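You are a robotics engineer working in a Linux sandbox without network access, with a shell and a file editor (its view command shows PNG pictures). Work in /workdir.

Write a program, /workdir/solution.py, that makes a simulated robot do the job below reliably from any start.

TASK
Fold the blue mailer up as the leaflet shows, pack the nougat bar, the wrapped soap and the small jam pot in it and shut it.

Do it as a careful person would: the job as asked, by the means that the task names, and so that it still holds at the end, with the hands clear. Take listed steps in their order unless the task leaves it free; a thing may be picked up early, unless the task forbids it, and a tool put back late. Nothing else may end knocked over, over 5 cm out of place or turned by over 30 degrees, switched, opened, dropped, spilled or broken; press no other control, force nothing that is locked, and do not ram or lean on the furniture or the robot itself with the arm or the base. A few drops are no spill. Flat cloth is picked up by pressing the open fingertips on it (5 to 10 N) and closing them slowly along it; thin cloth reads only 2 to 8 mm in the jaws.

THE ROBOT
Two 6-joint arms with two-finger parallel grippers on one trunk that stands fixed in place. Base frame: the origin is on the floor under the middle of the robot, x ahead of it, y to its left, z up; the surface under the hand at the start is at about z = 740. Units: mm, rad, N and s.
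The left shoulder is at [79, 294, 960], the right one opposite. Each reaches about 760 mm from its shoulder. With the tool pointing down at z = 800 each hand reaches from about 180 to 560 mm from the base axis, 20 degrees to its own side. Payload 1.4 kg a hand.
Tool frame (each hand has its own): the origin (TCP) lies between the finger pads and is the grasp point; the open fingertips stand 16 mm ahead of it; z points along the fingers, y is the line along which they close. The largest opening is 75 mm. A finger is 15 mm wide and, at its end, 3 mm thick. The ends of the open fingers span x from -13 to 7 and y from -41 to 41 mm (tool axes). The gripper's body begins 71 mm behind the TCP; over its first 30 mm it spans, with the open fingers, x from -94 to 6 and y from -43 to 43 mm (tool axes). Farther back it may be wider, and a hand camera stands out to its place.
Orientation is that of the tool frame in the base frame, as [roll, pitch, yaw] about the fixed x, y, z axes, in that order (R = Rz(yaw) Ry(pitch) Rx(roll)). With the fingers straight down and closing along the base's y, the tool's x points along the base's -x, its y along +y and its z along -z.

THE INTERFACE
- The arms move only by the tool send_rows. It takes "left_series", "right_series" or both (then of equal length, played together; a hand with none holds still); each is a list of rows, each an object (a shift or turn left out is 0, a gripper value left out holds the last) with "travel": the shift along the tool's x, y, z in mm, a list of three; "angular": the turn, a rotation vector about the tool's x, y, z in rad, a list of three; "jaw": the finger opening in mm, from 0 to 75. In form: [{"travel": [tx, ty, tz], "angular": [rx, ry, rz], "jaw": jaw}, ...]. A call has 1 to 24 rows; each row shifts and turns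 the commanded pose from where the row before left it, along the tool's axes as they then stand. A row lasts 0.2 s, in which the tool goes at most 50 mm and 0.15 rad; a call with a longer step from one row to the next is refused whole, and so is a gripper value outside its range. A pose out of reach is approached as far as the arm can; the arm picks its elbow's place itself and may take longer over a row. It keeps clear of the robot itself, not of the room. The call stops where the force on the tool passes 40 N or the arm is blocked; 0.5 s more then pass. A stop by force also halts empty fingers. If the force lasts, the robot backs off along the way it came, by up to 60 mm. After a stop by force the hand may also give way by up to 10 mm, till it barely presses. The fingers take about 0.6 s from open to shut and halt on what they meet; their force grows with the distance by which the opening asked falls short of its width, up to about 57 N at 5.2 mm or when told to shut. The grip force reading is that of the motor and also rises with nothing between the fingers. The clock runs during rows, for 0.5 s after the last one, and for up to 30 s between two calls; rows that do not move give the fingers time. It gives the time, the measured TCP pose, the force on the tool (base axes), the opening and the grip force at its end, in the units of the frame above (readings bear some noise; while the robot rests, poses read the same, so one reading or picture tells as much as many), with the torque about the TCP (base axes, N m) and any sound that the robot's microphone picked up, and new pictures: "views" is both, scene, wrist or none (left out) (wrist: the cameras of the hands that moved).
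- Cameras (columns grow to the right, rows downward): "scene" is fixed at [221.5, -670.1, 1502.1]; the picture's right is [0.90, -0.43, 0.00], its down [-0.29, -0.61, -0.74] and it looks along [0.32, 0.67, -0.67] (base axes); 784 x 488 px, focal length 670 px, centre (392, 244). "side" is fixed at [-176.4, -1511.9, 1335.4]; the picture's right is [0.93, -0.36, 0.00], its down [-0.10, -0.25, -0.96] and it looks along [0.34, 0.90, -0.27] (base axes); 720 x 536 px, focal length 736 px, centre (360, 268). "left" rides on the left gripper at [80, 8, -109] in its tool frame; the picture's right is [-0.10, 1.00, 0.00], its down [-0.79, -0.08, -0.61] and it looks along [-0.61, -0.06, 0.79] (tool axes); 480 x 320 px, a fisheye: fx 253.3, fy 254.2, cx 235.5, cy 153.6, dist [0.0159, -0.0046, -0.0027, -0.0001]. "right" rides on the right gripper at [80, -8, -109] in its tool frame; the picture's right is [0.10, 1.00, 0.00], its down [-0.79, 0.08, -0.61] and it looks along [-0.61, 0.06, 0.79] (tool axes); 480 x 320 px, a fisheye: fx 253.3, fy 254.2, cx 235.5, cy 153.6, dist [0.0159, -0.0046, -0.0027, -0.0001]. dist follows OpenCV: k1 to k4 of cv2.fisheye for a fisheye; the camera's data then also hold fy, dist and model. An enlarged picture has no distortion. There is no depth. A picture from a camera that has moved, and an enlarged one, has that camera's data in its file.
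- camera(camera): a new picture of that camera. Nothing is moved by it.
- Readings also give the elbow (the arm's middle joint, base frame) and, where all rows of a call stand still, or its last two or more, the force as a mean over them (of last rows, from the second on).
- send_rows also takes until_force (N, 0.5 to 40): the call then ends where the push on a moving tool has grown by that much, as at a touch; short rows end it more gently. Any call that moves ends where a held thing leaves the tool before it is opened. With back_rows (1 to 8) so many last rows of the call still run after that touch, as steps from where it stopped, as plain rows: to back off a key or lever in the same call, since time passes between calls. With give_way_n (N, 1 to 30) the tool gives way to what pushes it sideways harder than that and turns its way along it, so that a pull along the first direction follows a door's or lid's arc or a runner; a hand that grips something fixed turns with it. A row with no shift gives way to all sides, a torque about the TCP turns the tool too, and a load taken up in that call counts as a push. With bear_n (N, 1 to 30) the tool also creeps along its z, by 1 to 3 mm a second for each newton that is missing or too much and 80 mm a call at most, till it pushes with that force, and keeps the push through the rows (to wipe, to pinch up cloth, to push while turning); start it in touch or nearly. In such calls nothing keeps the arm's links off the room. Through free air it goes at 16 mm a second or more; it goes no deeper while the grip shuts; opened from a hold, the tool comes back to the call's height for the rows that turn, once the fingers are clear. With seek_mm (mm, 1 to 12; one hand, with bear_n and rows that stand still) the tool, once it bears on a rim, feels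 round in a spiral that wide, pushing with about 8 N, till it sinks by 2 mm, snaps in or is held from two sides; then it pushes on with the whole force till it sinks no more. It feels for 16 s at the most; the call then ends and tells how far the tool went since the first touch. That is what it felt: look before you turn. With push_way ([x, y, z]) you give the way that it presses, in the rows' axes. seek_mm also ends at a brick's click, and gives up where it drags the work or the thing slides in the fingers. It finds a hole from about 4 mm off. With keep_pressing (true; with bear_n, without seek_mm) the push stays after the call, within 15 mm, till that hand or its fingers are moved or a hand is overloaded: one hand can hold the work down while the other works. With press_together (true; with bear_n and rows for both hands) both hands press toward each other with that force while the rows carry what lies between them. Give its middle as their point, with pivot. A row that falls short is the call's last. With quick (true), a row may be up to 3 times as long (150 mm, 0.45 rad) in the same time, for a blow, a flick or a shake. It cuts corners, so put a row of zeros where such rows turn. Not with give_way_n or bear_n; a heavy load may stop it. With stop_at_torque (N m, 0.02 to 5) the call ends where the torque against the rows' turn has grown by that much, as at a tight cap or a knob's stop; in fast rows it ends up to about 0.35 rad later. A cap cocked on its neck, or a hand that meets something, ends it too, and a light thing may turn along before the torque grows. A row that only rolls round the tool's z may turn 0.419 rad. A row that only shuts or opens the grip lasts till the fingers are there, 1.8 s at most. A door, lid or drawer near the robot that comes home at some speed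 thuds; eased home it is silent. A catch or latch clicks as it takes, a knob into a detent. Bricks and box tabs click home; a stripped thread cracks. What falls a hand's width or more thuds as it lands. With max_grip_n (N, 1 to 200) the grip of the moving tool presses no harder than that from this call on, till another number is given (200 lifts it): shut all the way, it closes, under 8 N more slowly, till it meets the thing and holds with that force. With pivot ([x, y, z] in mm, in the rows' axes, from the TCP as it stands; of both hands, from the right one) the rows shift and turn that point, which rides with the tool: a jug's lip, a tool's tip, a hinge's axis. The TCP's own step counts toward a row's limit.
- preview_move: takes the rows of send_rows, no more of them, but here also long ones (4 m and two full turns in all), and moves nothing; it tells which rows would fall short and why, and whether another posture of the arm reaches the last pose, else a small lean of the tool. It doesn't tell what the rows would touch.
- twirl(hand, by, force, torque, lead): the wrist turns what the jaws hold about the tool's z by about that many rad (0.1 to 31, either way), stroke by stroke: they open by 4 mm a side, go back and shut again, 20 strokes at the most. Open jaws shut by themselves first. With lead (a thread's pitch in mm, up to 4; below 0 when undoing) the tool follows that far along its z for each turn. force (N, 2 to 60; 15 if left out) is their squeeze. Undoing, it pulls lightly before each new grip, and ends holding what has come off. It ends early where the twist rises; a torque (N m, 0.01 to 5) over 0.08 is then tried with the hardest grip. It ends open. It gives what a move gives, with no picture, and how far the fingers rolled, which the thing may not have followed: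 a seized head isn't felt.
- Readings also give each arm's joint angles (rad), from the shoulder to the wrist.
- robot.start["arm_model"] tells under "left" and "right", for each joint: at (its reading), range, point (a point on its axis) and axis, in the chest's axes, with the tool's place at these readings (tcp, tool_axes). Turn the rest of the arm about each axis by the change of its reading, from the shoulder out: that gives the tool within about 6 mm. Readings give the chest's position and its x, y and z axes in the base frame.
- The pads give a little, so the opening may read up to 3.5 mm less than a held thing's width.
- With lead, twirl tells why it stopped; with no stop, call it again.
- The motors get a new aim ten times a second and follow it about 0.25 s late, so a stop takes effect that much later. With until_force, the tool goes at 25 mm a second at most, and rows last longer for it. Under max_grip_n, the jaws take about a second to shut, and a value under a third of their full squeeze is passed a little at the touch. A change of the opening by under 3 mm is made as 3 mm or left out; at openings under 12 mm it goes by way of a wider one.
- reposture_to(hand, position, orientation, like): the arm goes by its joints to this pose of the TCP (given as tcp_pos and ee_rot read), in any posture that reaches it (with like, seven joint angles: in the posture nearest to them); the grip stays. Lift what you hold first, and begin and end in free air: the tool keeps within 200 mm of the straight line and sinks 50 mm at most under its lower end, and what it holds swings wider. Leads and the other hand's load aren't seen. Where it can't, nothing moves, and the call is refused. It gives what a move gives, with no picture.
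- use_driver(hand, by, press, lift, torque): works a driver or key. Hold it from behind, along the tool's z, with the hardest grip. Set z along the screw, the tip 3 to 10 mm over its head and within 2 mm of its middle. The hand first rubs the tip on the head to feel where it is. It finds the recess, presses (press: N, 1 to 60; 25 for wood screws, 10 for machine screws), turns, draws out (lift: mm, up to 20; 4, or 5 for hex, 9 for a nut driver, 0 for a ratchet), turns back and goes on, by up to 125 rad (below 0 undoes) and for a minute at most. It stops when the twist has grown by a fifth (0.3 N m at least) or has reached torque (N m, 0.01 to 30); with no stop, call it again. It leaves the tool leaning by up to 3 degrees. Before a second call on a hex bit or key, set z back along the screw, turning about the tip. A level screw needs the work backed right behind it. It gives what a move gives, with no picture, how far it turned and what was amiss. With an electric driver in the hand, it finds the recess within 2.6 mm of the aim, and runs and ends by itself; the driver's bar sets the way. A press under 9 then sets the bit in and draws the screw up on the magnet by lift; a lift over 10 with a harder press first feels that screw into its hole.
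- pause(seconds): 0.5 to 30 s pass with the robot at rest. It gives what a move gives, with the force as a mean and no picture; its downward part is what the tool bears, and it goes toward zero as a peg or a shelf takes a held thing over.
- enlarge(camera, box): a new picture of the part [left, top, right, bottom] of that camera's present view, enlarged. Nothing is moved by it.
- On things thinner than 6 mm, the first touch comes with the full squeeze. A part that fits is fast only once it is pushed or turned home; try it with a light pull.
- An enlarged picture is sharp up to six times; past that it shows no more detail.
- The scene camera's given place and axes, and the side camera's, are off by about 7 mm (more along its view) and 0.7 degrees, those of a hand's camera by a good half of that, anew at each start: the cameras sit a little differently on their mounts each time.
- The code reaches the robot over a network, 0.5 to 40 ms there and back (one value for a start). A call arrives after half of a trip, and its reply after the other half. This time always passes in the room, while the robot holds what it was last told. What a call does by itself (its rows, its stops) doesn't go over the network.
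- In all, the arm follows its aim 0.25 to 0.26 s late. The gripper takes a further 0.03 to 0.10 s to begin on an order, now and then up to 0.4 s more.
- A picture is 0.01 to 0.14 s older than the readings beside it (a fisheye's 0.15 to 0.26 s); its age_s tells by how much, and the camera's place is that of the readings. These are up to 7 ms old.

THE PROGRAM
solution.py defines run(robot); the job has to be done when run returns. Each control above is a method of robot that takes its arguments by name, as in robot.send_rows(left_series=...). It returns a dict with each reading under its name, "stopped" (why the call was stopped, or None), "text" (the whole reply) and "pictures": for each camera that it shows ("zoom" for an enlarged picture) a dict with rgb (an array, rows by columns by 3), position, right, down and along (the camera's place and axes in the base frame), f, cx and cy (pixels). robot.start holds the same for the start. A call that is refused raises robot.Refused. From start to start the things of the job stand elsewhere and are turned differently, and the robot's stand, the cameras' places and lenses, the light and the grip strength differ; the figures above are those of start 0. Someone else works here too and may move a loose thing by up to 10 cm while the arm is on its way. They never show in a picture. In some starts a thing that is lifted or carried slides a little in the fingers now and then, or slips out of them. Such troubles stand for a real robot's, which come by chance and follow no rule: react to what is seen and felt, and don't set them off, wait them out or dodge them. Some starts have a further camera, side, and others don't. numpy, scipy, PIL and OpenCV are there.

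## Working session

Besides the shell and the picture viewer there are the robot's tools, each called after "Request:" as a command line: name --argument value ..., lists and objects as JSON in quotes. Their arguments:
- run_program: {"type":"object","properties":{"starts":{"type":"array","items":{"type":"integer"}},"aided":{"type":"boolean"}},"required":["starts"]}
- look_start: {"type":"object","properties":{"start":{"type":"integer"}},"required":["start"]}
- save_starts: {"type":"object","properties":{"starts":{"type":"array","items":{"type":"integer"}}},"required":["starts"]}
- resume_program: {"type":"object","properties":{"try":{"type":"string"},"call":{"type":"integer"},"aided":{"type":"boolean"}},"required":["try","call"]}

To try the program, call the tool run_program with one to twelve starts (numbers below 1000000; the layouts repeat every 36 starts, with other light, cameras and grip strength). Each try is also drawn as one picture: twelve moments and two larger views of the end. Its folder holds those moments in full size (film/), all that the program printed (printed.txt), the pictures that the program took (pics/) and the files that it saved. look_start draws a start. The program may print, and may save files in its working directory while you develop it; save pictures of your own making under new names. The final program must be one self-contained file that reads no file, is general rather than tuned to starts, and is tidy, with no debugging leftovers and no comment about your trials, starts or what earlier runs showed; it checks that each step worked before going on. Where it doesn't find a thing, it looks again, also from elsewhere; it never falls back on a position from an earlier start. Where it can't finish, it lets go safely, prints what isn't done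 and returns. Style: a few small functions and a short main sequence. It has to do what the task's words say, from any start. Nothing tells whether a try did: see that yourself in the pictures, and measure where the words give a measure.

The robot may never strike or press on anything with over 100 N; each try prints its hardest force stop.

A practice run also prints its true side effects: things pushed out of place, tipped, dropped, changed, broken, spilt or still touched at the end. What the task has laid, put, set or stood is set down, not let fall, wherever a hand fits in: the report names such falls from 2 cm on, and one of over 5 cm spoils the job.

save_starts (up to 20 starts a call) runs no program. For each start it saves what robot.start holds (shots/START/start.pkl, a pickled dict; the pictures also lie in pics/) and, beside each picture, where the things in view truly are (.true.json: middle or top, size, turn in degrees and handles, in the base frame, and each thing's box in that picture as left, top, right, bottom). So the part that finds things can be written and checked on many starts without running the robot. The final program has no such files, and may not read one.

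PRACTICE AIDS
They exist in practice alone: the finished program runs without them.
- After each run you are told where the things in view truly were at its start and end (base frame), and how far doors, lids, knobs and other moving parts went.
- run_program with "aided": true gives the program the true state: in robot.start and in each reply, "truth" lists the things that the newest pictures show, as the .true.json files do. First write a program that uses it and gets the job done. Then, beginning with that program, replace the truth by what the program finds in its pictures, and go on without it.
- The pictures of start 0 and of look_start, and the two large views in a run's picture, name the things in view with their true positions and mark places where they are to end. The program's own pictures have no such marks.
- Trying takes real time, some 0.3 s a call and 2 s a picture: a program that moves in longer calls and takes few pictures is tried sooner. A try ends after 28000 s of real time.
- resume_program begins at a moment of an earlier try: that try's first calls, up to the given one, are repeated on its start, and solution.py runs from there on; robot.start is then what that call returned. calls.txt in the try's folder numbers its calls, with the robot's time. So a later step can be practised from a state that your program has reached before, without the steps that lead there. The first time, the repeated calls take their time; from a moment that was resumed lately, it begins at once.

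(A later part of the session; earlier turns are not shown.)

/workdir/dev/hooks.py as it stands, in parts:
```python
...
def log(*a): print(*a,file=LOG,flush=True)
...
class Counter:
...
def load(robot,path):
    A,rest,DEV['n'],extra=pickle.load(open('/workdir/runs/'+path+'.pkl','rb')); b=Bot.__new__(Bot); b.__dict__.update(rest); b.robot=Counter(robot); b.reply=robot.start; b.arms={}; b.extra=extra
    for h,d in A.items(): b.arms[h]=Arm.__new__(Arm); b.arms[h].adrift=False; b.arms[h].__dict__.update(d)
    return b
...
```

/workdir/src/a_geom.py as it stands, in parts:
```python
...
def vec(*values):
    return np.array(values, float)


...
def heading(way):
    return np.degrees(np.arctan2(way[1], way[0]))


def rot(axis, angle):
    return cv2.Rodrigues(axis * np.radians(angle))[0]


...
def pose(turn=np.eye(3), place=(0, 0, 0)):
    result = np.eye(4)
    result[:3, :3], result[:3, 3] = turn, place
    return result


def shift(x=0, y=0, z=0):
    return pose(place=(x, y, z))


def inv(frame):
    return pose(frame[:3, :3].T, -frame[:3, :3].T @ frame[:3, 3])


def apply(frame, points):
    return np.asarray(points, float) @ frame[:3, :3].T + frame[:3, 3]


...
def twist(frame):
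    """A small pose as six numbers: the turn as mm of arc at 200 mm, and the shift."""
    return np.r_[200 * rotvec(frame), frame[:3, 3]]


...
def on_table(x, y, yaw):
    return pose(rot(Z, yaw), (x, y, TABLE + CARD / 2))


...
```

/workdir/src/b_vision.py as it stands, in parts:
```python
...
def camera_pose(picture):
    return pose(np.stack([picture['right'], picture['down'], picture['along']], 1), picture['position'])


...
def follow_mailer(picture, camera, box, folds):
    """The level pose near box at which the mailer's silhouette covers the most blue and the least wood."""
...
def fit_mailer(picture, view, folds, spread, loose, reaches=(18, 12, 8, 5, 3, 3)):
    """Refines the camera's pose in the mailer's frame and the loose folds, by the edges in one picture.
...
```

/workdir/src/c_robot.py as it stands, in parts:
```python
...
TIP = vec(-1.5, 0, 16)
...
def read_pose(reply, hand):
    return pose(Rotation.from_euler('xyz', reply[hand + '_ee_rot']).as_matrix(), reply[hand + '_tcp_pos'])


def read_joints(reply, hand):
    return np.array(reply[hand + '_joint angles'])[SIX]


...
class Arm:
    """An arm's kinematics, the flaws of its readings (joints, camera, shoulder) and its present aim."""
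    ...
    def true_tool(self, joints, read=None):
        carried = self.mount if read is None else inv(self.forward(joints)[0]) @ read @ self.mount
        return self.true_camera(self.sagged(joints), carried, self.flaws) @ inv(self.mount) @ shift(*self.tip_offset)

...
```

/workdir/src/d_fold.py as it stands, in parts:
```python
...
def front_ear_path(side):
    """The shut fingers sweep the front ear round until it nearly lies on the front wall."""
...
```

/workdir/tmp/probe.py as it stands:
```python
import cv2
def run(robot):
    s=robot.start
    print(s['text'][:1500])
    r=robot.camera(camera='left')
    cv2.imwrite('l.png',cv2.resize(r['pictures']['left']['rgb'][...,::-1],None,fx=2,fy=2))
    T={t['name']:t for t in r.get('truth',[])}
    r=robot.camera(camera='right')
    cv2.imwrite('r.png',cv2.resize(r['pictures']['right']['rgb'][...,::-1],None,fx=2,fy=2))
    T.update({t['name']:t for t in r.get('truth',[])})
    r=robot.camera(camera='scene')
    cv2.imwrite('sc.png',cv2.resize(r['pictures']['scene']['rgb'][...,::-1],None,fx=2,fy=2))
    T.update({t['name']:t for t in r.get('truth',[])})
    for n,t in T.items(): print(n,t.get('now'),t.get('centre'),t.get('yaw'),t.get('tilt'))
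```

```bash
cd /workdir; python - <<'E'
import cv2,numpy as np
ims=[cv2.imread(f) for f in ('runs/113_start390/s008.png','runs/090_start270/s008.png','runs/090_start269/s008.png','runs/113_start390/s010.png')]
im=np.vstack([np.hstack(ims[:2]),np.hstack(ims[2:])])
cv2.imwrite('tmp/a.png',cv2.resize(im,None,fx=.8,fy=.8,interpolation=cv2.INTER_AREA))
E
cat src/a_geom.py | sed -n 1,178p; nproc
```

```text
"""Folds the blue mailer, packs the nougat bar, the soap and the jam pot in it and shuts it.

Lengths are in mm, angles in degrees (joints in rad) and poses are 4 x 4 matrices. The mailer's frame
has its origin in the middle of the base panel, U toward the lid, V to the left and Z up.
"""
import re
from collections import namedtuple
from contextlib import suppress
from itertools import product

import cv2
import numpy as np
from numpy.linalg import norm
from scipy.spatial.transform import Rotation

LEFT, RIGHT = 'left', 'right'
SIDE = {LEFT: 1, RIGHT: -1}
OTHER = {LEFT: RIGHT, RIGHT: LEFT}
U, V, Z = np.eye(3)
TABLE = 740.
CARD = 2.5


class Stuck(Exception):
    """A step of the job could not be done."""


# ---------------------------------------------------------------- poses

def vec(*values):
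    return np.array(values, float)


def sin(angle):
    return np.sin(np.radians(angle))


def cos(angle):
    return np.cos(np.radians(angle))


def heading(way):
    return np.degrees(np.arctan2(way[1], way[0]))


def rot(axis, angle):
    return cv2.Rodrigues(axis * np.radians(angle))[0]


def rotvec(turn):
    return Rotation.from_matrix(turn[:3, :3]).as_rotvec()


def pose(turn=np.eye(3), place=(0, 0, 0)):
    result = np.eye(4)
    result[:3, :3], result[:3, 3] = turn, place
    return result


def shift(x=0, y=0, z=0):
    return pose(place=(x, y, z))


def inv(frame):
    return pose(frame[:3, :3].T, -frame[:3, :3].T @ frame[:3, 3])


def apply(frame, points):
    return np.asarray(points, float) @ frame[:3, :3].T + frame[:3, 3]


def about(point, axis, angle):
    turn = rot(axis, angle)
    return pose(turn, point - turn @ point)


def twist(frame):
    """A small pose as six numbers: the turn as mm of arc at 200 mm, and the shift."""
    return np.r_[200 * rotvec(frame), frame[:3, 3]]


def untwist(x):
    return pose(cv2.Rodrigues(x[:3] / 200)[0], x[3:6])


def blend(a, b, part):
    step = twist(inv(a) @ b)
    return a @ untwist(step * part)


def steps_between(a, b, step, turn):
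    x = twist(inv(a) @ b)
    return max(1, int(np.ceil(max(norm(x[3:]) / step, np.degrees(norm(x[:3]) / 200) / turn))))


def on_table(x, y, yaw):
    return pose(rot(Z, yaw), (x, y, TABLE + CARD / 2))


def least_squares(residual, x, rounds):
    """Gauss-Newton; gives the solution and its information matrix."""
    for _ in range(rounds):
        r = residual(x)
        jac = np.stack([(residual(x + .01 * d) - r) / .01 for d in np.eye(len(x))], 1)
        x = x - np.linalg.lstsq(jac, r, rcond=None)[0]
    return x, jac.T @ jac


# ---------------------------------------------------------------- the mailer's shape

def mailer_panels():
    """name: (parent, a point of the crease, the crease's axis, outline), all as in the flat blank."""
    panels = {
        'base': (None, None, None, [(-56.5, -93.3), (56.5, -93.3), (56.5, 93.3), (-56.5, 93.3)]),
        'front': ('base', -56.5 * U, V, [(-56.5, -91), (-56.5, 91), (-117.7, 91), (-117.7, 10), (-111, 8),
                                         (-107.5, 0), (-111, -8), (-117.7, -10), (-117.7, -91)]),
        'back': ('base', 56.5 * U, -V, [(56.5, -91), (117.7, -91), (117.7, 91), (56.5, 91)]),
        'lid': ('back', 117.7 * U, -V, [(117.7, -82), (227.5, -82), (227.5, 82), (117.7, 82)]),
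        'tuck': ('lid', 227.5 * U, -V, [(227.5, -78), (262, -78), (270, -76), (277, -71), (281, -64), (282.5, -57),
                                        (282.5, 57), (281, 64), (277, 71), (270, 76), (262, 78), (227.5, 78)])}
    ear = [(60.3, 89.9), (115.3, 89.9), (113.5, 118), (100, 143.3), (64, 143.3), (60.3, 139.5)]
    for hand, s in SIDE.items():
        for name, parent, crease, outline in (
                ('front ear', 'front', 89.9, [(-u, v) for u, v in ear]),
                ('back ear', 'back', 89.9, ear),
                ('outer', 'base', 93.3, [(-56.5, 93.3), (56.5, 93.3), (58, 98), (58, 154.3), (-58, 154.3), (-58, 98)]),
                ('top', hand + ' outer', 154.3, [(-54, 154.3), (54, 154.3), (54, 161.1), (-54, 161.1)]),
                ('inner', hand + ' top', 161.1, [(-54, 161.1), (54, 161.1), (51, 221.3), (-51, 221.3)]),
                ('wing', 'lid', 82, [(121, 82), (221, 82), (202.5, 135), (167, 135), (147, 122.5), (132, 108.5),
                                     (124, 96)])):
            panels[f'{hand} {name}'] = (parent, s * crease * V, s * U, [(u, s * v) for u, v in outline])
    return panels


PANELS = mailer_panels()


def panel_frames(folds):
    """Where each panel of the flat blank gets to when the creases are folded by these angles."""
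    frames = {'base': np.eye(4)}
    for name, (parent, point, axis, _) in PANELS.items():
        if parent:
            frames[name] = frames[parent] @ about(point, axis, folds[name]) if name in folds else frames[parent]
    return frames


def panel(name, **folds):
    return panel_frames(folds)[name]


def inside(outline, points):
    a = np.asarray(outline, float)
    b = np.roll(a, -1, 0)
    x, y = points[:, :1], points[:, 1:2]
    crossing = a[:, 0] + (b[:, 0] - a[:, 0]) * (y - a[:, 1]) / (b[:, 1] - a[:, 1] + 1e-12)
    return (((a[:, 1] > y) != (b[:, 1] > y)) & (x < crossing)).sum(1) % 2 == 1


def edge_points():
    """Points along all outlines: their panel, place, outward way and whether the card is cut there."""
    owner, places, ways = [], [], []
    for index, (*_, outline) in enumerate(PANELS.values()):
        corners = np.c_[outline, np.zeros(len(outline))]
        for a, b in zip(corners, np.roll(corners, -1, 0)):
            count = int(norm(b - a) // 5)
            out = np.cross(b - a, Z) / norm(b - a)
            out = -out if inside(outline, ((a + b) / 2 + .3 * out)[None])[0] else out
            owner += [index] * count
            places += [a + (b - a) * (k + .5) / count for k in range(count)]
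            ways += [out] * count
    places, ways = np.array(places), np.array(ways)
    joined = np.any([inside(outline, places + .8 * ways) for *_, outline in PANELS.values()], 0)
    return np.array(owner), places, ways, ~joined


EDGE_PANEL, EDGE_PLACE, EDGE_OUT, EDGE_CUT = edge_points()


2
```

View /workdir/tmp/a.png

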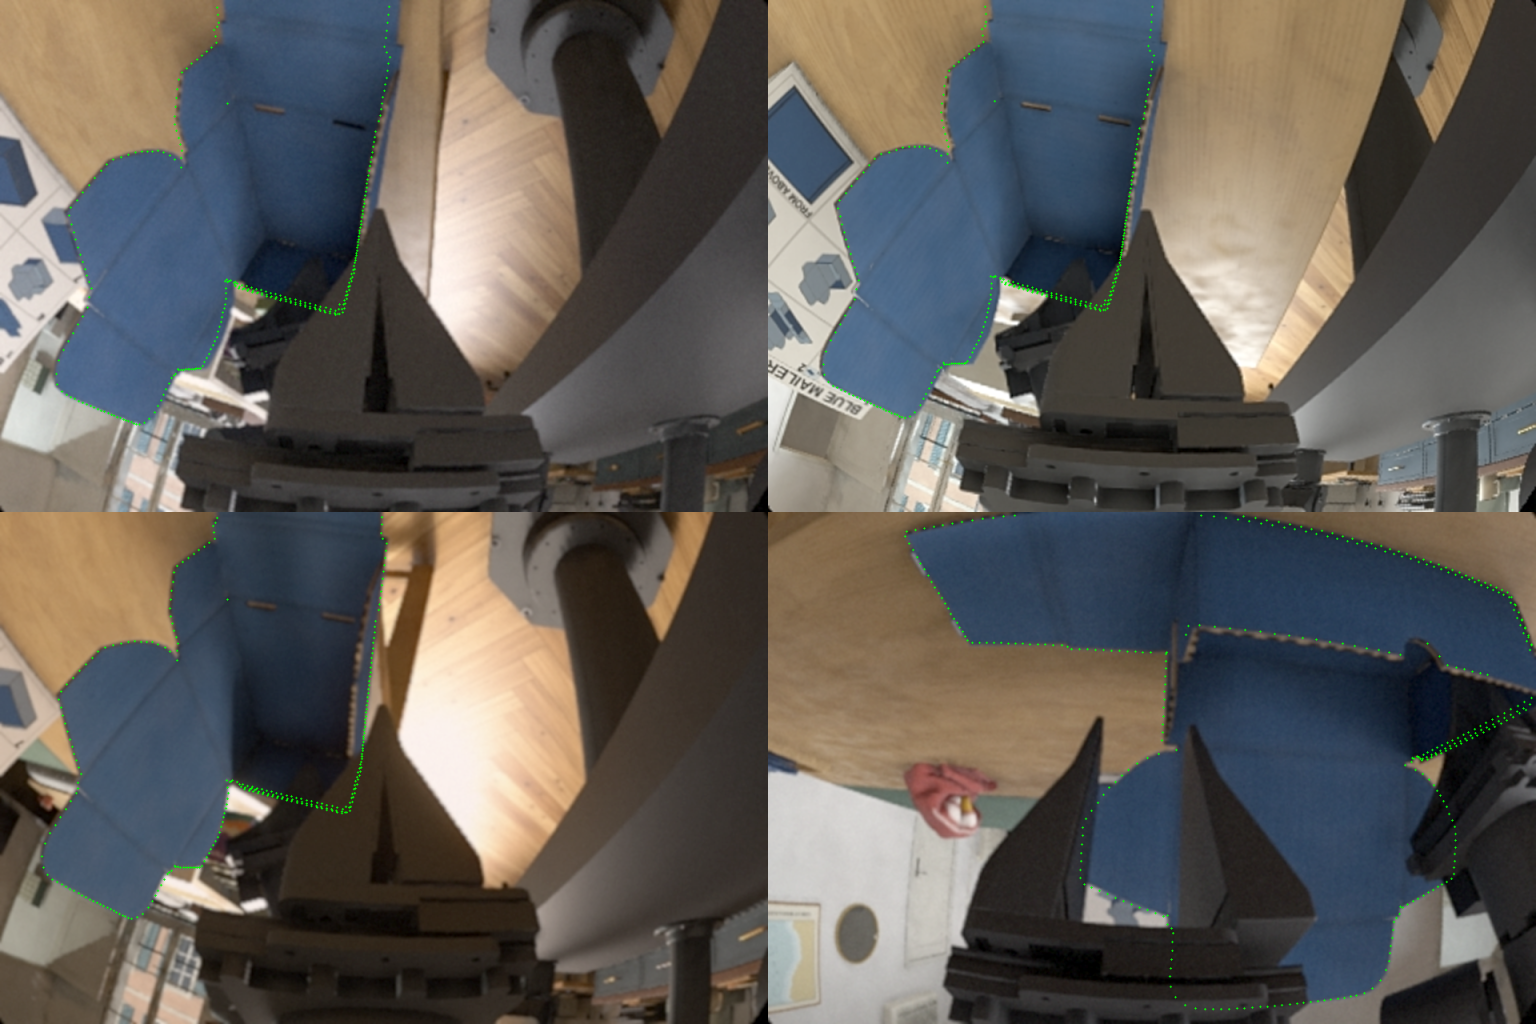

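```bash
cd /workdir; cat > tmp/ms.py <<'E'
import glob,pickle,sys,re,time,os
os.environ['OMP_NUM_THREADS']='1';os.environ['OPENBLAS_NUM_THREADS']='1'
exec(''.join(open(f'old/src111/{n}').read() for n in('a_geom.py','b_vision.py')))
cv2.setNumThreads(1)
from multiprocessing import Pool
def jobs():
    for f in sorted(glob.glob('runs/08[146]_start*/log.txt')+glob.glob('runs/09*/log.txt')+glob.glob('runs/1*/log.txt')):
        for l in open(f):
            m=re.match(r'\s+LOOK (\d+) (\w) (\w+)',l)
            if m: yield f[:-7]+f'look{int(m[1]):03d}.pkl',m[2],m[3]
def one(j):
    try: pic,cam,box0,folds,loose,a,k,T=pickle.load(open(j[0],'rb'))
    except Exception as e: return None
    slack=k.get('slack',a[0] if a else 5)
    box,spread=on_table(*box0[:2,3],heading(box0[:,0])),vec(2,2,2*slack,slack,slack,1.5)
    starts=[(box,folds)]+[(box,{**folds,n:folds.get(n,0)+s*loose[n]}) for n in loose for s in(-1,1) if loose[n]>=8]
    starts.append((follow_mailer(pic,cam,box,folds),folds))
    n0=len(starts)
    starts+=[(box@shift(u,v),folds) for u,v in((-8,0),(8,0),(0,-8),(0,8))]
    t=time.process_time()
    R=[fit_mailer(pic,inv(b)@cam,f,spread,loose) for b,f in starts]
    return j,n0,[(r[0],cam@inv(r[1]),r[2]) for r in R],box0,(time.process_time()-t)/len(R),T
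if __name__=='__main__':
    J=[j for j in jobs() if j[2] in sys.argv[1].split(',')]; print(len(J))
    with Pool(2) as p: R=[r for r in p.map(one,J,4) if r]
    pickle.dump(R,open('tmp/ms_'+sys.argv[2]+'.pkl','wb'))
E
grep -h "LOOK" runs/090_start*/log.txt | awk '{print $3,$4}' | sort | uniq -c; time python tmp/ms.py fold_ears ears
cat > tmp/ms2.py <<'E'
import pickle,sys
exec(open('old/src111/a_geom.py').read())
np.set_printoptions(precision=1,suppress=True)
R=pickle.load(open('tmp/ms_'+sys.argv[1]+'.pkl','rb')); print('t',np.mean([r[4] for r in R]),len(R))
for j,n0,F,box0,t,T in R:
    a=max(F[:n0],key=lambda f:f[0]); k=int(np.argmax([f[0] for f in F])); b=F[k]; d=twist(inv(a[1])@b[1])
    if norm(d[2:5])>float(sys.argv[2]): print(j[0][5:].replace('_start','/').replace('look',''),j[1],j[2][:9],a[0],b[0],k-n0,d[2:5])
E
python tmp/ms2.py ears 2.5
```

```text
     24 l fold_ears
     36 l pack
     12 l squeeze_wing
     12 r check_lid
     24 r fold_ears
     43 r hover_at_front
     12 r pinch_front
      2 r refind_blank
     12 r regrasp_front
     36 r right_walls
     12 r shut_mailer
     12 r squeeze_wing
206
t 0.12220324162702274 206
081/152/009.pkl r fold_ears 83 89 1 [-1.7  2.1  0.2]
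081/153/010.pkl r fold_ears 108 110 1 [-1.6  2.2  0.2]
081/155/008.pkl r fold_ears 127 171 0 [  4.4 -11.1  -4.4]
081/156/009.pkl r fold_ears 107 113 1 [-2.1  2.2  0.3]
081/157/008.pkl l fold_ears 104 106 1 [ 1.8  2.  -0.3]
081/158/009.pkl r fold_ears 103 104 1 [-1.9  2.1  0.3]
084/203/010.pkl r fold_ears 104 110 1 [-1.7  2.   0.2]
084/207/012.pkl r fold_ears 133 185 0 [  4.  -10.5  -4.7]
084/214/011.pkl r fold_ears 113 114 1 [-1.7  2.   0.2]
086/227/009.pkl r fold_ears 126 176 0 [  5.3 -12.   -5.2]
086/228/010.pkl r fold_ears 120 185 0 [-0.1 -6.7 -2.8]
086/228/011.pkl r fold_ears 112 116 0 [ 2.1 -2.5 -0.2]
090/266/007.pkl l fold_ears 74 76 1 [ 2.6  3.  -0.4]
090/270/008.pkl r fold_ears 139 186 0 [  4.9 -11.2  -5. ]
090/274/008.pkl r fold_ears 141 176 0 [-0.1 -2.7 -0.8]
090/284/010.pkl r fold_ears 126 146 0 [-0.4 -3.6 -1.5]
105/220/007.pkl l fold_ears 151 176 0 [ -2.4 -10.6   6.1]
113/390/008.pkl r fold_ears 121 169 0 [  4.8 -11.   -5.7]
real	1m32.361s
user	2m47.653s
sys	0m1.799s
```

```bash
cd /workdir; cat > tmp/o390.py <<'E'
import json,pickle
exec(''.join(open(f'old/src111/{n}').read() for n in('a_geom.py','b_vision.py')))
np.set_printoptions(precision=1,suppress=True)
pic,cam,box0,folds,loose,a,k,T=pickle.load(open('runs/113_start390/look008.pkl','rb'))
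J=json.load(open('runs/112_start390/pics/186_right.json'))
p={**pic,**{k:J[k] for k in J if k in('position','right','down','along')},'rgb':cv2.imread('runs/112_start390/pics/186_right.png')[...,::-1].copy()}
print('camera differs by',twist(inv(camera_pose(pic))@camera_pose(p)))
cam=cam@inv(camera_pose(pic))@camera_pose(p)
box,spread=on_table(*box0[:2,3],heading(box0[:,0])),vec(2,2,10,5,5,1.5)
for n,b in(('prior',box),('follow',follow_mailer(p,cam,box,folds)),('-8u',box@shift(-8)),('+8u',box@shift(8))):
    r=fit_mailer(p,inv(b)@cam,folds,spread,loose); print(n,r[0],twist(inv(box)@cam@inv(r[1]))[2:5])
E
python tmp/o390.py; time python tmp/ms.py right_walls,regrasp_front,pinch_front,hover_at_front,pack,squeeze_wing,shut_mailer,check_lid rest; python tmp/ms2.py rest 4 | head -60
```

```text
camera differs by [-0.7  1.5  0.1 -2.3  0.2  0.1]
prior 123 [-5.7  7.3  6.3]
follow 153 [-0.6 -3.2  1.9]
-8u 176 [-0.1 -4.8  1.3]
+8u 126 [-6.1  7.7  6.5]
776
t 0.12449269548268908 776
081/148/018.pkl r squeeze_w 110 114 3 [ 0.5 -0.1  7. ]
081/150/018.pkl l squeeze_w 58 61 2 [ 3.  -0.6 -2.9]
081/155/017.pkl l squeeze_w 50 55 1 [-9.1  6.6  1.7]
081/157/018.pkl l squeeze_w 39 43 2 [ 3.6 -1.9 -5.9]
081/158/010.pkl r right_wal 154 168 0 [-3.9 -0.9  2. ]
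081/179/005.pkl r regrasp_f 102 105 0 [-7.8 -7.3  1.2]
081/179/016.pkl l squeeze_w 54 60 2 [ 2.8 -0.6 -2.8]
084/183/019.pkl l squeeze_w 43 46 1 [ 2.8 10.1 -0.9]
084/203/017.pkl l squeeze_w 50 56 1 [4.7 6.7 8.3]
084/207/022.pkl r squeeze_w 110 117 3 [ 3.5 -1.6  1.3]
084/214/019.pkl l squeeze_w 50 55 2 [ 3.5 -1.8 -5.9]
086/216/017.pkl l squeeze_w 55 58 1 [-4.1  2.2  1.2]
086/222/006.pkl r regrasp_f 100 102 0 [-4.2 -3.9  0. ]
086/222/019.pkl r squeeze_w 117 123 2 [-0.3  0.2 -4.8]
086/223/006.pkl r pinch_fro 72 77 0 [-2.6 -1.3  2.9]
086/223/020.pkl r squeeze_w 115 116 1 [ 0.6 -0.1  5.6]
086/226/019.pkl l squeeze_w 61 64 0 [-3.  2.  6.]
086/229/006.pkl r regrasp_f 105 107 0 [-4.5 -4.   1.4]
086/251/017.pkl l squeeze_w 51 60 1 [13.8  5.   1.6]
086/251/018.pkl r squeeze_w 106 107 2 [ 0.  -0.1 -4.5]
090/268/018.pkl r squeeze_w 102 117 3 [ 0.3 -1.1 16.8]
090/269/017.pkl l squeeze_w 70 81 2 [ 2.4 -1.4 -4.5]
090/269/018.pkl r squeeze_w 114 115 3 [-1.1 -2.2  5.4]
090/274/017.pkl l squeeze_w 45 49 1 [ 0.4 12.3  1.5]
090/278/019.pkl r squeeze_w 109 111 1 [ 1.2 -0.4  6.1]
090/282/018.pkl l squeeze_w 60 64 2 [ 3.7 -2.  -5.6]
090/284/019.pkl r squeeze_w 93 103 3 [ 1.1 -0.6 16.1]
093/317/019.pkl l squeeze_w 52 54 1 [-0.4  8.2  3.9]
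093/321/021.pkl l squeeze_w 59 60 2 [ 3.9 -1.9 -6.5]
real	7m10.539s
user	13m11.382s
sys	0m7.774s
```

```bash
cd /workdir; cat > tmp/ms3.py <<'E'
import pickle,sys,collections
exec(open('old/src111/a_geom.py').read())
np.set_printoptions(precision=1,suppress=True)
R=pickle.load(open('tmp/ms_ears.pkl','rb'))+pickle.load(open('tmp/ms_rest.pkl','rb'))
def truth(T):
    for t in T:
        if t['name']=='blue mailer': return pose(rot(Z,t['yaw']+90),t['centre'])
ref={}
for j,n0,F,box0,t,T in R:
    tb=truth(T)
    if tb is not None and j[2] in('right_walls','pack'): ref[j[0][:-11],j[1]]=max(F,key=lambda f:f[0])[1]@inv(tb)
E=collections.defaultdict(list)
for j,n0,F,box0,t,T in R:
    tb=truth(T); k=(j[0][:-11],j[1])
    if tb is None or k not in ref: continue
    e=[twist(inv(ref[k]@tb)@max(G,key=lambda f:f[0])[1])[2:5] for G in(F[:n0],F[:n0+1],F)]
    E[j[1],j[2]].append(e)
    if j[2]=='squeeze_wing' and norm(e[0]-e[2])>8: print(j[0][5:],j[1],*e)
for k,e in E.items():
    e=np.array(e); m=np.median(e[:,0],0); d=norm(e-m,axis=2)
    print(k,len(e),'med',m,'rms',np.sqrt((d**2).mean(0)),'max',d.max(0))
E
python tmp/ms3.py; cat src/f_close.py | sed -n 1,60p; cp tmp/probe.py solution.py
```

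```text
081_start155/look017.pkl l [ 2.9 -0.5 -0.5] [ 3.7 -0.6 -0.1] [-6.2  6.1  1.3]
084_start183/look019.pkl l [0.4 0.1 0.2] [ 1.7 -0.8 -1.7] [ 3.2 10.2 -0.7]
084_start203/look017.pkl l [ 4.4 -3.7 -3.5] [ 3.8 -2.4 -0.5] [9.1 2.8 4.9]
086_start251/look017.pkl l [-0.9  2.1  4. ] [-0.9  0.8  2. ] [13.   7.2  5.6]
090_start268/look018.pkl r [ 3.5  1.4 -4.7] [ 3.5  1.4 -4.7] [ 3.8  0.1 12.1]
090_start274/look017.pkl l [ 1.1 -2.4 -2.6] [ 1.1 -2.4 -2.6] [ 1.5  9.9 -1. ]
090_start284/look019.pkl r [ 1.6  4.9 -2.1] [ 1.6  4.9 -2.1] [ 2.7  4.1 14. ]
093_start317/look019.pkl l [-0.  -0.6  0.3] [-0.  -0.6  0.3] [-0.4  7.6  4.2]
('l', 'fold_ears') 98 med [ 1.5  0.5 -1.4] rms [3.1 3.1 3.2] max [5.7 5.7 7.3]
('r', 'fold_ears') 98 med [0.1 2.  2.5] rms [3.7 2.4 2.8] max [12.5  6.3 10.2]
('r', 'hover_at_front') 180 med [0.3 1.1 2.4] rms [2.6 2.6 2.5] max [6.  6.  5.8]
('r', 'pinch_front') 49 med [-0.7  0.5  2.3] rms [2.8 2.9 3. ] max [6.3 6.3 6.3]
('r', 'regrasp_front') 49 med [0.  0.7 2.6] rms [2.4 3.  3. ] max [5.9 9.1 9.1]
('r', 'right_walls') 143 med [0. 0. 0.] rms [1.7 1.7 1.7] max [5.2 5.  5. ]
('l', 'pack') 145 med [ 0.   0.2 -0.2] rms [1.6 1.7 1.7] max [4.8 4.8 4.5]
('r', 'shut_mailer') 47 med [ 2.5 -0.   1. ] rms [1.8 1.9 1.9] max [3.9 3.7 3.7]
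('l', 'squeeze_wing') 46 med [ 1.6 -0.9 -0.3] rms [8.3 8.2 9.5] max [46.8 46.8 46.8]
('r', 'squeeze_wing') 46 med [1.4 1.5 1.7] rms [4.5 4.3 5.2] max [ 9.6  9.6 12.6]
('r', 'check_lid') 43 med [ 5.9 -1.3  3. ] rms [2.5 2.4 2.5] max [7.2 6.4 7. ]
# ---------------------------------------------------------------- the lid

def wing_path(side):
    """One finger backs the lid while the other sweeps the wing round; gives poses and openings."""
    pitch, height = (15, 35) if side > 0 else (35, 45)
    lid, axes = panel('lid', back=90), rot(Z, -side * pitch) @ facing(-side * V, -U)
    way = ((-22, 150, 30), (-14, 114, 30), (20, 114, 44), (37, 104, 56), (40, 87, 58), (33, 68, 50), (21, 55, 36),
           (10, 49, 20), (4, 48, 9))
    return ([lid @ tool_at(axes, (117.7 + height, side * v, off), fingertip(np.sign(axes[2, 1]), width))
             for off, v, width in way], [width for *_, width in way])


def leave_wing(bot, hand):
    path, widths = wing_path(SIDE[hand])
    bot.move(hand, *path[-2:3:-1], shift(0, SIDE[hand] * 45) @ path[4], shift(0, SIDE[hand] * 70, 70) @ path[4],
             jaw=widths[-2:3:-1] + [widths[4]] * 2)
    bot.folds[hand + ' wing'] = 97


def squeeze_wing(bot, hand):
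    """Overbends the wing so that it stays turned in; ends with wing and lid between the fingers."""
    path, widths = wing_path(SIDE[hand])
    for _ in range(3):
        bot.move(hand, shift(-20, SIDE[hand] * 40, 50) @ path[0], jaw=widths[0], max_grip_n=200)
        bot.look(hand, {'lid': 2})
        bot.move(hand, path[0])
        bot.move(hand, *path[1:], jaw=widths[1:], step=15)
        shut(bot, hand)
        if grips(bot, hand, *TWO_CARDS):
            bot.folds[hand + ' wing'] = 172
            return
        bot.move(hand, path[-1], path[-2], shift(0, SIDE[hand] * 110) @ path[-2], jaw=24, step=15)
    raise Stuck(f'the {hand} wing was not folded')


def on_tuck(lid, tuck, along, slant, width=None):
    """The near fingertip on the tuck flap and, unless the width is given, the far one on the lid."""
    frames = panel_frames({'back': 90, 'lid': lid, 'tuck': tuck})
    touch = apply(inv(frames['lid']) @ frames['tuck'], (227.5 + along, -20, -CARD / 2))
    width = width or (touch[2] + CARD / 2) / cos(slant)
    return frames['lid'] @ tool_at(rot(V, slant) @ facing(-U, -V), touch, fingertip(1, width)), width


def on_lid(lid, along, slant, width):
    return panel('lid', back=90, lid=lid) @ tool_at(rot(V, slant) @ facing(-U, -V), (117.7 + along, -20, -CARD / 2),
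                                                    fingertip(-1, width))


def fold_tuck(bot):
    """While the left hand holds the lid, the right pushes the tuck flap over and keeps it between its fingers."""
    start = on_tuck(0, -20, 40, -15, 46)[0]
    bot.move(RIGHT, shift(0, -110) @ start, start, jaw=46)
    for way, towards, force in ((((0, 43, -15), (20, 43, -15), (40, 43, -15)), 25, 7),
                                (((55, 43, -12), (70, 42, -10)), 60, 7), (((85, 39, -7), (100, 35, -3)), 90, 7)):
        bot.move(RIGHT, *[on_tuck(0, *stage, 46)[0] for stage in way], step=10,
                 push=-force * vec(cos(towards), 0, sin(towards)))
    held, width = on_tuck(0, 118, 33, 0)
    bot.move(RIGHT, on_tuck(0, 110, 34, 0, 38)[0], held, jaw=(38, width), push=-5 * Z)
```

Request:
resume_program --try "112_start390" --call 160 --aided true

```text
start 390: the program ran to its end; ended at 260 s after 3 calls; force stops 0; side effects: gift mailer left side is still touched; gift mailer left inner is still touched; gift mailer right front ear is still touched; picture: runs/114_start390/film.png
truly, at the start (base frame, mm): blue mailer middle [416.0, -180.0, 741.0], turned -72.0 degrees; nougat bar middle [581.0, 104.0, 748.0], turned -57.0 degrees; blue mailer inside top [420.0, -179.0, 743.0], turned -72.0 degrees; wrapped soap middle [493.0, 86.0, 750.0], turned -165.0 degrees; small jam pot middle [389.0, 103.0, 755.0], turned 106.0 degrees; blue mailer front wall middle [334.0, -206.0, 741.0], turned to 0.0 degrees (shut 90.0, open 0.0); blue mailer left front ear middle [300.0, -97.0, 741.0], turned to -0.0 degrees (shut 90.0, open 0.0); blue mailer left outer wall middle [379.0, -62.0, 741.0], turned to -0.0 degrees (shut 90.0, open 0.0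); blue mailer right front ear middle [370.0, -316.0, 741.0], turned to -0.0 degrees (shut 90.0, open 0.0); blue mailer left wall top middle [369.0, -30.0, 741.0], turned to 0.0 degrees (shut 90.0, open 0.0); blue mailer back wall middle [500.0, -154.0, 741.0], turned to -0.0 degrees (shut 90.0, open 0.0); blue mailer right outer wall middle [454.0, -298.0, 741.0], turned to -0.0 degrees (shut 90.0, open 0.0); blue mailer left back ear middle [463.0, -45.0, 741.0], turned to 0.0 degrees (shut 90.0, open 0.0); blue mailer left inner wall middle [358.0, 2.0, 741.0], turned to 0.0 degrees (shut 90.0, open 0.0); blue mailer right wall top middle [464.0, -330.0, 741.0], turned to 0.0 degrees (shut 90.0, open 0.0); blue mailer right back ear middle [533.0, -264.0, 741.0], turned to 0.0 degrees (shut 90.0, open 0.0)
truly, at the end (base frame, mm): blue mailer middle [404.0, -162.0, 741.0], turned -96.0 degrees; nougat bar middle [581.0, 104.0, 748.0], turned -57.0 degrees; blue mailer inside top [408.0, -162.0, 743.0], turned -96.0 degrees; wrapped soap middle [493.0, 87.0, 750.0], turned -165.0 degrees; small jam pot middle [389.0, 103.0, 755.0], turned 106.0 degrees; blue mailer left outer wall middle [414.0, -69.0, 772.0], turned to 90.4 degrees (shut 90.0, open 0.0); blue mailer left inner wall middle [413.0, -75.0, 776.0], turned to 118.6 degrees (shut 90.0, open 0.0); blue mailer left front ear middle [382.0, -69.0, 771.0], turned to 89.9 degrees (shut 90.0, open 0.0); blue mailer right front ear middle [364.0, -246.0, 771.0], turned to 93.6 degrees (shut 90.0, open 0.0); blue mailer left wall top middle [414.0, -72.0, 804.0], turned to 61.0 degrees (shut 90.0, open 0.0); blue mailer left back ear middle [450.0, -76.0, 774.0], turned to 90.0 degrees (shut 90.0, open 0.0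); blue mailer right outer wall middle [392.0, -285.0, 742.0], turned to 0.6 degrees (shut 90.0, open 0.0); blue mailer right wall top middle [388.0, -319.0, 742.0], turned to 1.2 degrees (shut 90.0, open 0.0); blue mailer front wall middle [348.0, -156.0, 772.0], turned to 90.0 degrees (shut 90.0, open 0.0); blue mailer right inner wall middle [385.0, -352.0, 744.0], turned to 1.3 degrees (shut 90.0, open 0.0); blue mailer right back ear middle [454.0, -282.0, 770.0], turned to -1.2 degrees (shut 90.0, open 0.0)
truly, parts that move: blue mailer front wall turns from 90 (shut) to 0 (open) degrees: 0 at the start, 0 to 138.1 on the way, 90 at the end; blue mailer left front ear turns from 90 (shut) to 0 (open) degrees: -0 at the start, -2.7 to 166.1 on the way, 89.9 at the end; blue mailer left outer wall turns from 90 (shut) to 0 (open) degrees: -0 at the start, -4.3 to 90.5 on the way, 90.4 at the end; blue mailer right front ear turns from 90 (shut) to 0 (open) degrees: -0 at the start, -2.7 to 93.6 on the way, 93.6 at the end; blue mailer left wall top turns from 90 (shut) to 0 (open) degrees: 0 at the start, -0.6 to 61 on the way, 61 at the end; blue mailer back wall turns from 90 (shut) to 0 (open) degrees: -0 at the start, -1 to 92.4 on the way, 81.3 at the end; blue mailer right outer wall turns from 90 (shut) to 0 (open) degrees: -0 at the start, -1.2 to 2.4 on the way, 0.6 at the end; blue mailer left back ear turns from 90 (shut) to 0 (open) degrees: 0 at the start, -0.8 to 172 on the way, 90 at the end
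clock: 260.2
left_tcp_pos: [398.1, -72.1, 768.4]
left_ee_rot: [3.096, 0.515, 2.99]
left_contact_force: [2.3, 4.9, 8.0]
left_wrist_torque: [-0.75, 0.31, 0.26]
left_grip_width: 8.5
left_gripper_force: 44.6
left_joint angles: [0.902, 0.901, 0.0, 1.405, 0.475, 1.948, 0.693]
left_elbow: [200.9, 122.1, 1123.9]
right_tcp_pos: [345.9, -268.2, 787.7]
right_ee_rot: [-2.986, 0.153, -1.754]
right_contact_force: [-1.0, -13.8, 11.8]
right_wrist_torque: [0.58, -0.02, 0.18]
right_grip_width: 0.0
right_gripper_force: 38.8
right_joint angles: [0.202, 0.248, 0.0, 2.395, 0.297, 1.489, -1.164]
right_elbow: [143.0, -282.9, 1216.0]
right joints allow a turn about the tool's z of: [3.491, -0.873]
chest position: [-0.3, 0.2, 960.0]
chest axes: [[1.0, 0.0, 0.0003], [0.0, 1.0, 0.0], [-0.0003, 0.0, 1.0]]
blue mailer None [404.0, -162.0, 741.0] -96.0 0
nougat bar None [581.0, 104.0, 748.0] -57.0 0
blue mailer inside None None -96.0 None
wrapped soap None [493.0, 87.0, 750.0] -165.0 0
small jam pot None [389.0, 103.0, 755.0] 106.0 0
blue mailer left outer wall 90.4 [414.0, -69.0, 772.0] None None
blue mailer left inner wall 118.6 [413.0, -75.0, 776.0] None None
blue mailer left front ear 89.9 [382.0, -69.0, 771.0] None None
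blue mailer right front ear 93.6 [364.0, -246.0, 771.0] None None
blue mailer left wall top 61.0 [414.0, -72.0, 804.0] None None
blue mailer left back ear 90.0 [450.0, -76.0, 774.0] None None
blue mailer right outer wall 0.6 [392.0, -285.0, 742.0] None None
blue mailer right wall top 1.2 [388.0, -319.0, 742.0] None None
blue mailer front wall 90.0 [348.0, -156.0, 772.0] None None
blue mailer right inner wall 1.3 [385.0, -352.0, 744.0] None None
blue mailer right back ear -1.2 [454.0, -282.0, 770.0] None None
```

```bash
cd /workdir; cp old/final111.py solution.py
cat > tmp/ear.py <<'E'
import sys; sys.argv=['']
exec(open('tmp/ms.py').read().split('def one')[0])
import json
np.set_printoptions(precision=1,suppress=True)
loose={'front':5,'back':5,'lid':3,'right front ear':25,'right back ear':25}
def fit(pic,cam,box0,folds):
    box,spread=on_table(*box0[:2,3],heading(box0[:,0])),vec(2,2,6,3,3,1.5)
    starts=[(box,folds)]+[(box,{**folds,n:folds.get(n,0)+s*loose[n]}) for n in loose for s in(-1,1) if loose[n]>=8]
    starts.append((follow_mailer(pic,cam,box,folds),folds))
    R=[fit_mailer(pic,inv(b)@cam,f,spread,loose) for b,f in starts]
    return [(r[0],round(r[2]['right front ear']),round(r[2]['right back ear'])) for r in R]
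def one(j):
    pic,cam,box0,folds,_,a,k,T=pickle.load(open(j[0],'rb'))
    tr={t['name'][12:]:t.get('now') for t in T}
    return j[0],fit(pic,cam,box0,folds),tr.get('right front ear'),tr.get('right back ear')
if __name__=='__main__':
    pic,cam,box0,folds,_,a,k,T=pickle.load(open('runs/113_start390/look010.pkl','rb'))
    J=json.load(open('runs/112_start390/pics/201_right.json'))
    p={**pic,**{k:J[k] for k in J if k in('position','right','down','along')},'rgb':cv2.imread('runs/112_start390/pics/201_right.png')[...,::-1].copy()}
    print('failed',fit(p,cam@inv(camera_pose(pic))@camera_pose(p),cam@inv(camera_pose(pic))@camera_pose(p)@inv(cam)@box0,folds))
    J={}
    for j in jobs():
        if j[2]=='right_walls': J.setdefault(j[0][:-11],j)
    with Pool(2) as p: R=p.map(one,list(J.values()),2)
    print(' '.join('%d/%d(%s/%s)'%(*max(r[1],key=lambda f:f[0])[1:],r[2] and round(r[2]),r[3] and round(r[3])) for r in R))
E
time python tmp/ear.py
```

```text
failed [(np.int64(187), 73, 87), (np.int64(188), 72, 87), (np.int64(185), 112, 87), (np.int64(183), 74, 62), (np.int64(189), 73, 117), (np.int64(187), 73, 87)]
89/114(91/89) 65/87(90/89) 89/111(90/89) 90/118(91/89) 87/87(90/89) 89/108(90/88) 87/87(90/89) 88/111(90/88) 89/120(90/89) 87/87(90/89) 59/87(91/89) 87/87(91/89) 87/87(91/89) 87/87(91/89) 87/87(91/89) 89/111(90/89) 87/114(91/89) 87/87(90/89) 87/87(90/89) 84/87(90/89) 87/87(90/88) 67/87(91/89) 92/111(91/89) 59/87(91/89) 87/87(90/89) 90/87(91/89) 89/116(90/89) 112/87(90/89) 58/87(91/88) 87/87(91/88) 89/111(90/88) 87/87(90/89) 57/87(90/89) 87/87(91/89) 87/87(90/89) 87/87(90/89) 89/115(90/88) 89/115(90/88) 87/87(90/89) 89/114(90/89) 89/113(90/89) 89/87(90/89) 90/87(91/89) 87/87(90/89) 89/108(90/89) 87/87(91/89) 92/87(90/89) 54/87(91/89) 87/87(90/89)
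real	0m25.341s
user	0m47.261s
sys	0m0.502s
```

```bash
cd /workdir; python - <<'E'
import glob,re,collections,numpy as np
np.set_printoptions(precision=1,suppress=True)
S=collections.defaultdict(list)
for f in sorted(glob.glob('runs/07[5-9]_start*/log.txt')+glob.glob('runs/0[89]*/log.txt')+glob.glob('runs/1*/log.txt')):
    k=collections.Counter()
    for l in open(f):
        m=re.match(r'\d+ (\w) \d+ fold_ears to (\S+) e (\S+) F (\S+) .*?\|(.*)',l)
        if m:
            k[m[1]]+=1; e,F=[np.array(m[i].split(','),float) for i in(3,4)]
            ear=re.search(m[1]+('fe' if k[m[1]]<6 else 'be')+r'=(-?\d+)',m[5])
            S[m[1],k[m[1]]].append((np.linalg.norm(e),np.linalg.norm(F),abs(e[1]),abs(F[1]),float(ear[1]) if ear else np.nan))
for k in sorted(S):
    a=np.array(S[k])
    if k[1] in(3,4,8): print(k,len(a),'e,F,ev,Fv,ear med',np.nanmedian(a,0),'max',np.nanmax(a,0),'min ear',np.sort(a[:,4])[:5])
E
cat > tmp/e390.py <<'E'
import pickle,sys
exec(''.join(open(f'old/src111/{n}').read() for n in('a_geom.py','b_vision.py','c_robot.py','d_fold.py')))
np.set_printoptions(precision=1,suppress=True)
A,rest,n,extra=pickle.load(open('runs/113_start390/fold_ears_right.pkl','rb'))
arm=Arm.__new__(Arm); arm.__dict__.update(A['right'])
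r={'right_tcp_pos':[345.9,-268.2,787.7],'right_ee_rot':[-2.986,.153,-1.754],'right_joint angles':[.202,.248,0,2.395,.297,1.489,-1.164]}
tip=apply(arm.true_tool(read_joints(r,'right'),read_pose(r,'right')),TIP)
for name,b in(('wrong',on_table(405,-170,-11.7)),('right',on_table(394,-173.5,-10.3))): print(name,apply(inv(b),tip))
print(np.array([apply(p,TIP) for p in front_ear_path(-1)]))
E
python tmp/e390.py
```

```text
('l', 3) 96 e,F,ev,Fv,ear med [  3.6   5.5   1.    3.  144. ] max [  6.4  12.4   5.    7.  150. ] min ear [138. 138. 139. 139. 139.]
('l', 4) 96 e,F,ev,Fv,ear med [  2.2   9.2   2.    2.  166. ] max [  5.   13.7   4.    7.  171. ] min ear [164. 164. 164. 164. 164.]
('l', 8) 96 e,F,ev,Fv,ear med [  1.7   8.4   1.    5.  172. ] max [  4.1  13.6   2.    8.  172. ] min ear [169. 169. 170. 170. 170.]
('r', 3) 91 e,F,ev,Fv,ear med [  3.6   4.    2.    1.  146. ] max [  6.2   6.4   5.    3.  155. ] min ear [140. 141. 141. 142. 142.]
('r', 4) 91 e,F,ev,Fv,ear med [  3.    6.3   1.    1.  172. ] max [  9.2   8.9   4.    2.  172. ] min ear [171. 171. 171. 172. 172.]
('r', 8) 91 e,F,ev,Fv,ear med [  6.8   5.5   1.    1.  172. ] max [  9.5   8.1   3.    2.  172. ] min ear [172. 172. 172. 172. 172.]
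wrong [ -27.3 -102.4   33.1]
right [-19.6 -96.3  33.1]
[[ -76.6 -109.3   35. ]
 [ -61.1 -121.8   35. ]
 [ -46.4 -137.    35. ]
 [ -34.7 -130.7   35. ]
 [ -25.9 -120.9   35. ]
 [ -21.  -108.7   35. ]
 [ -11.7  -95.5   35. ]
 [ -15.8  -82.9   35. ]
 [ -21.6  -74.9   35. ]
 [ -29.2  -68.6   35. ]
 [ -35.1  -65.6   35. ]
 [ -40.2  -63.9   35. ]
 [ -44.1  -63.2   35. ]]
```

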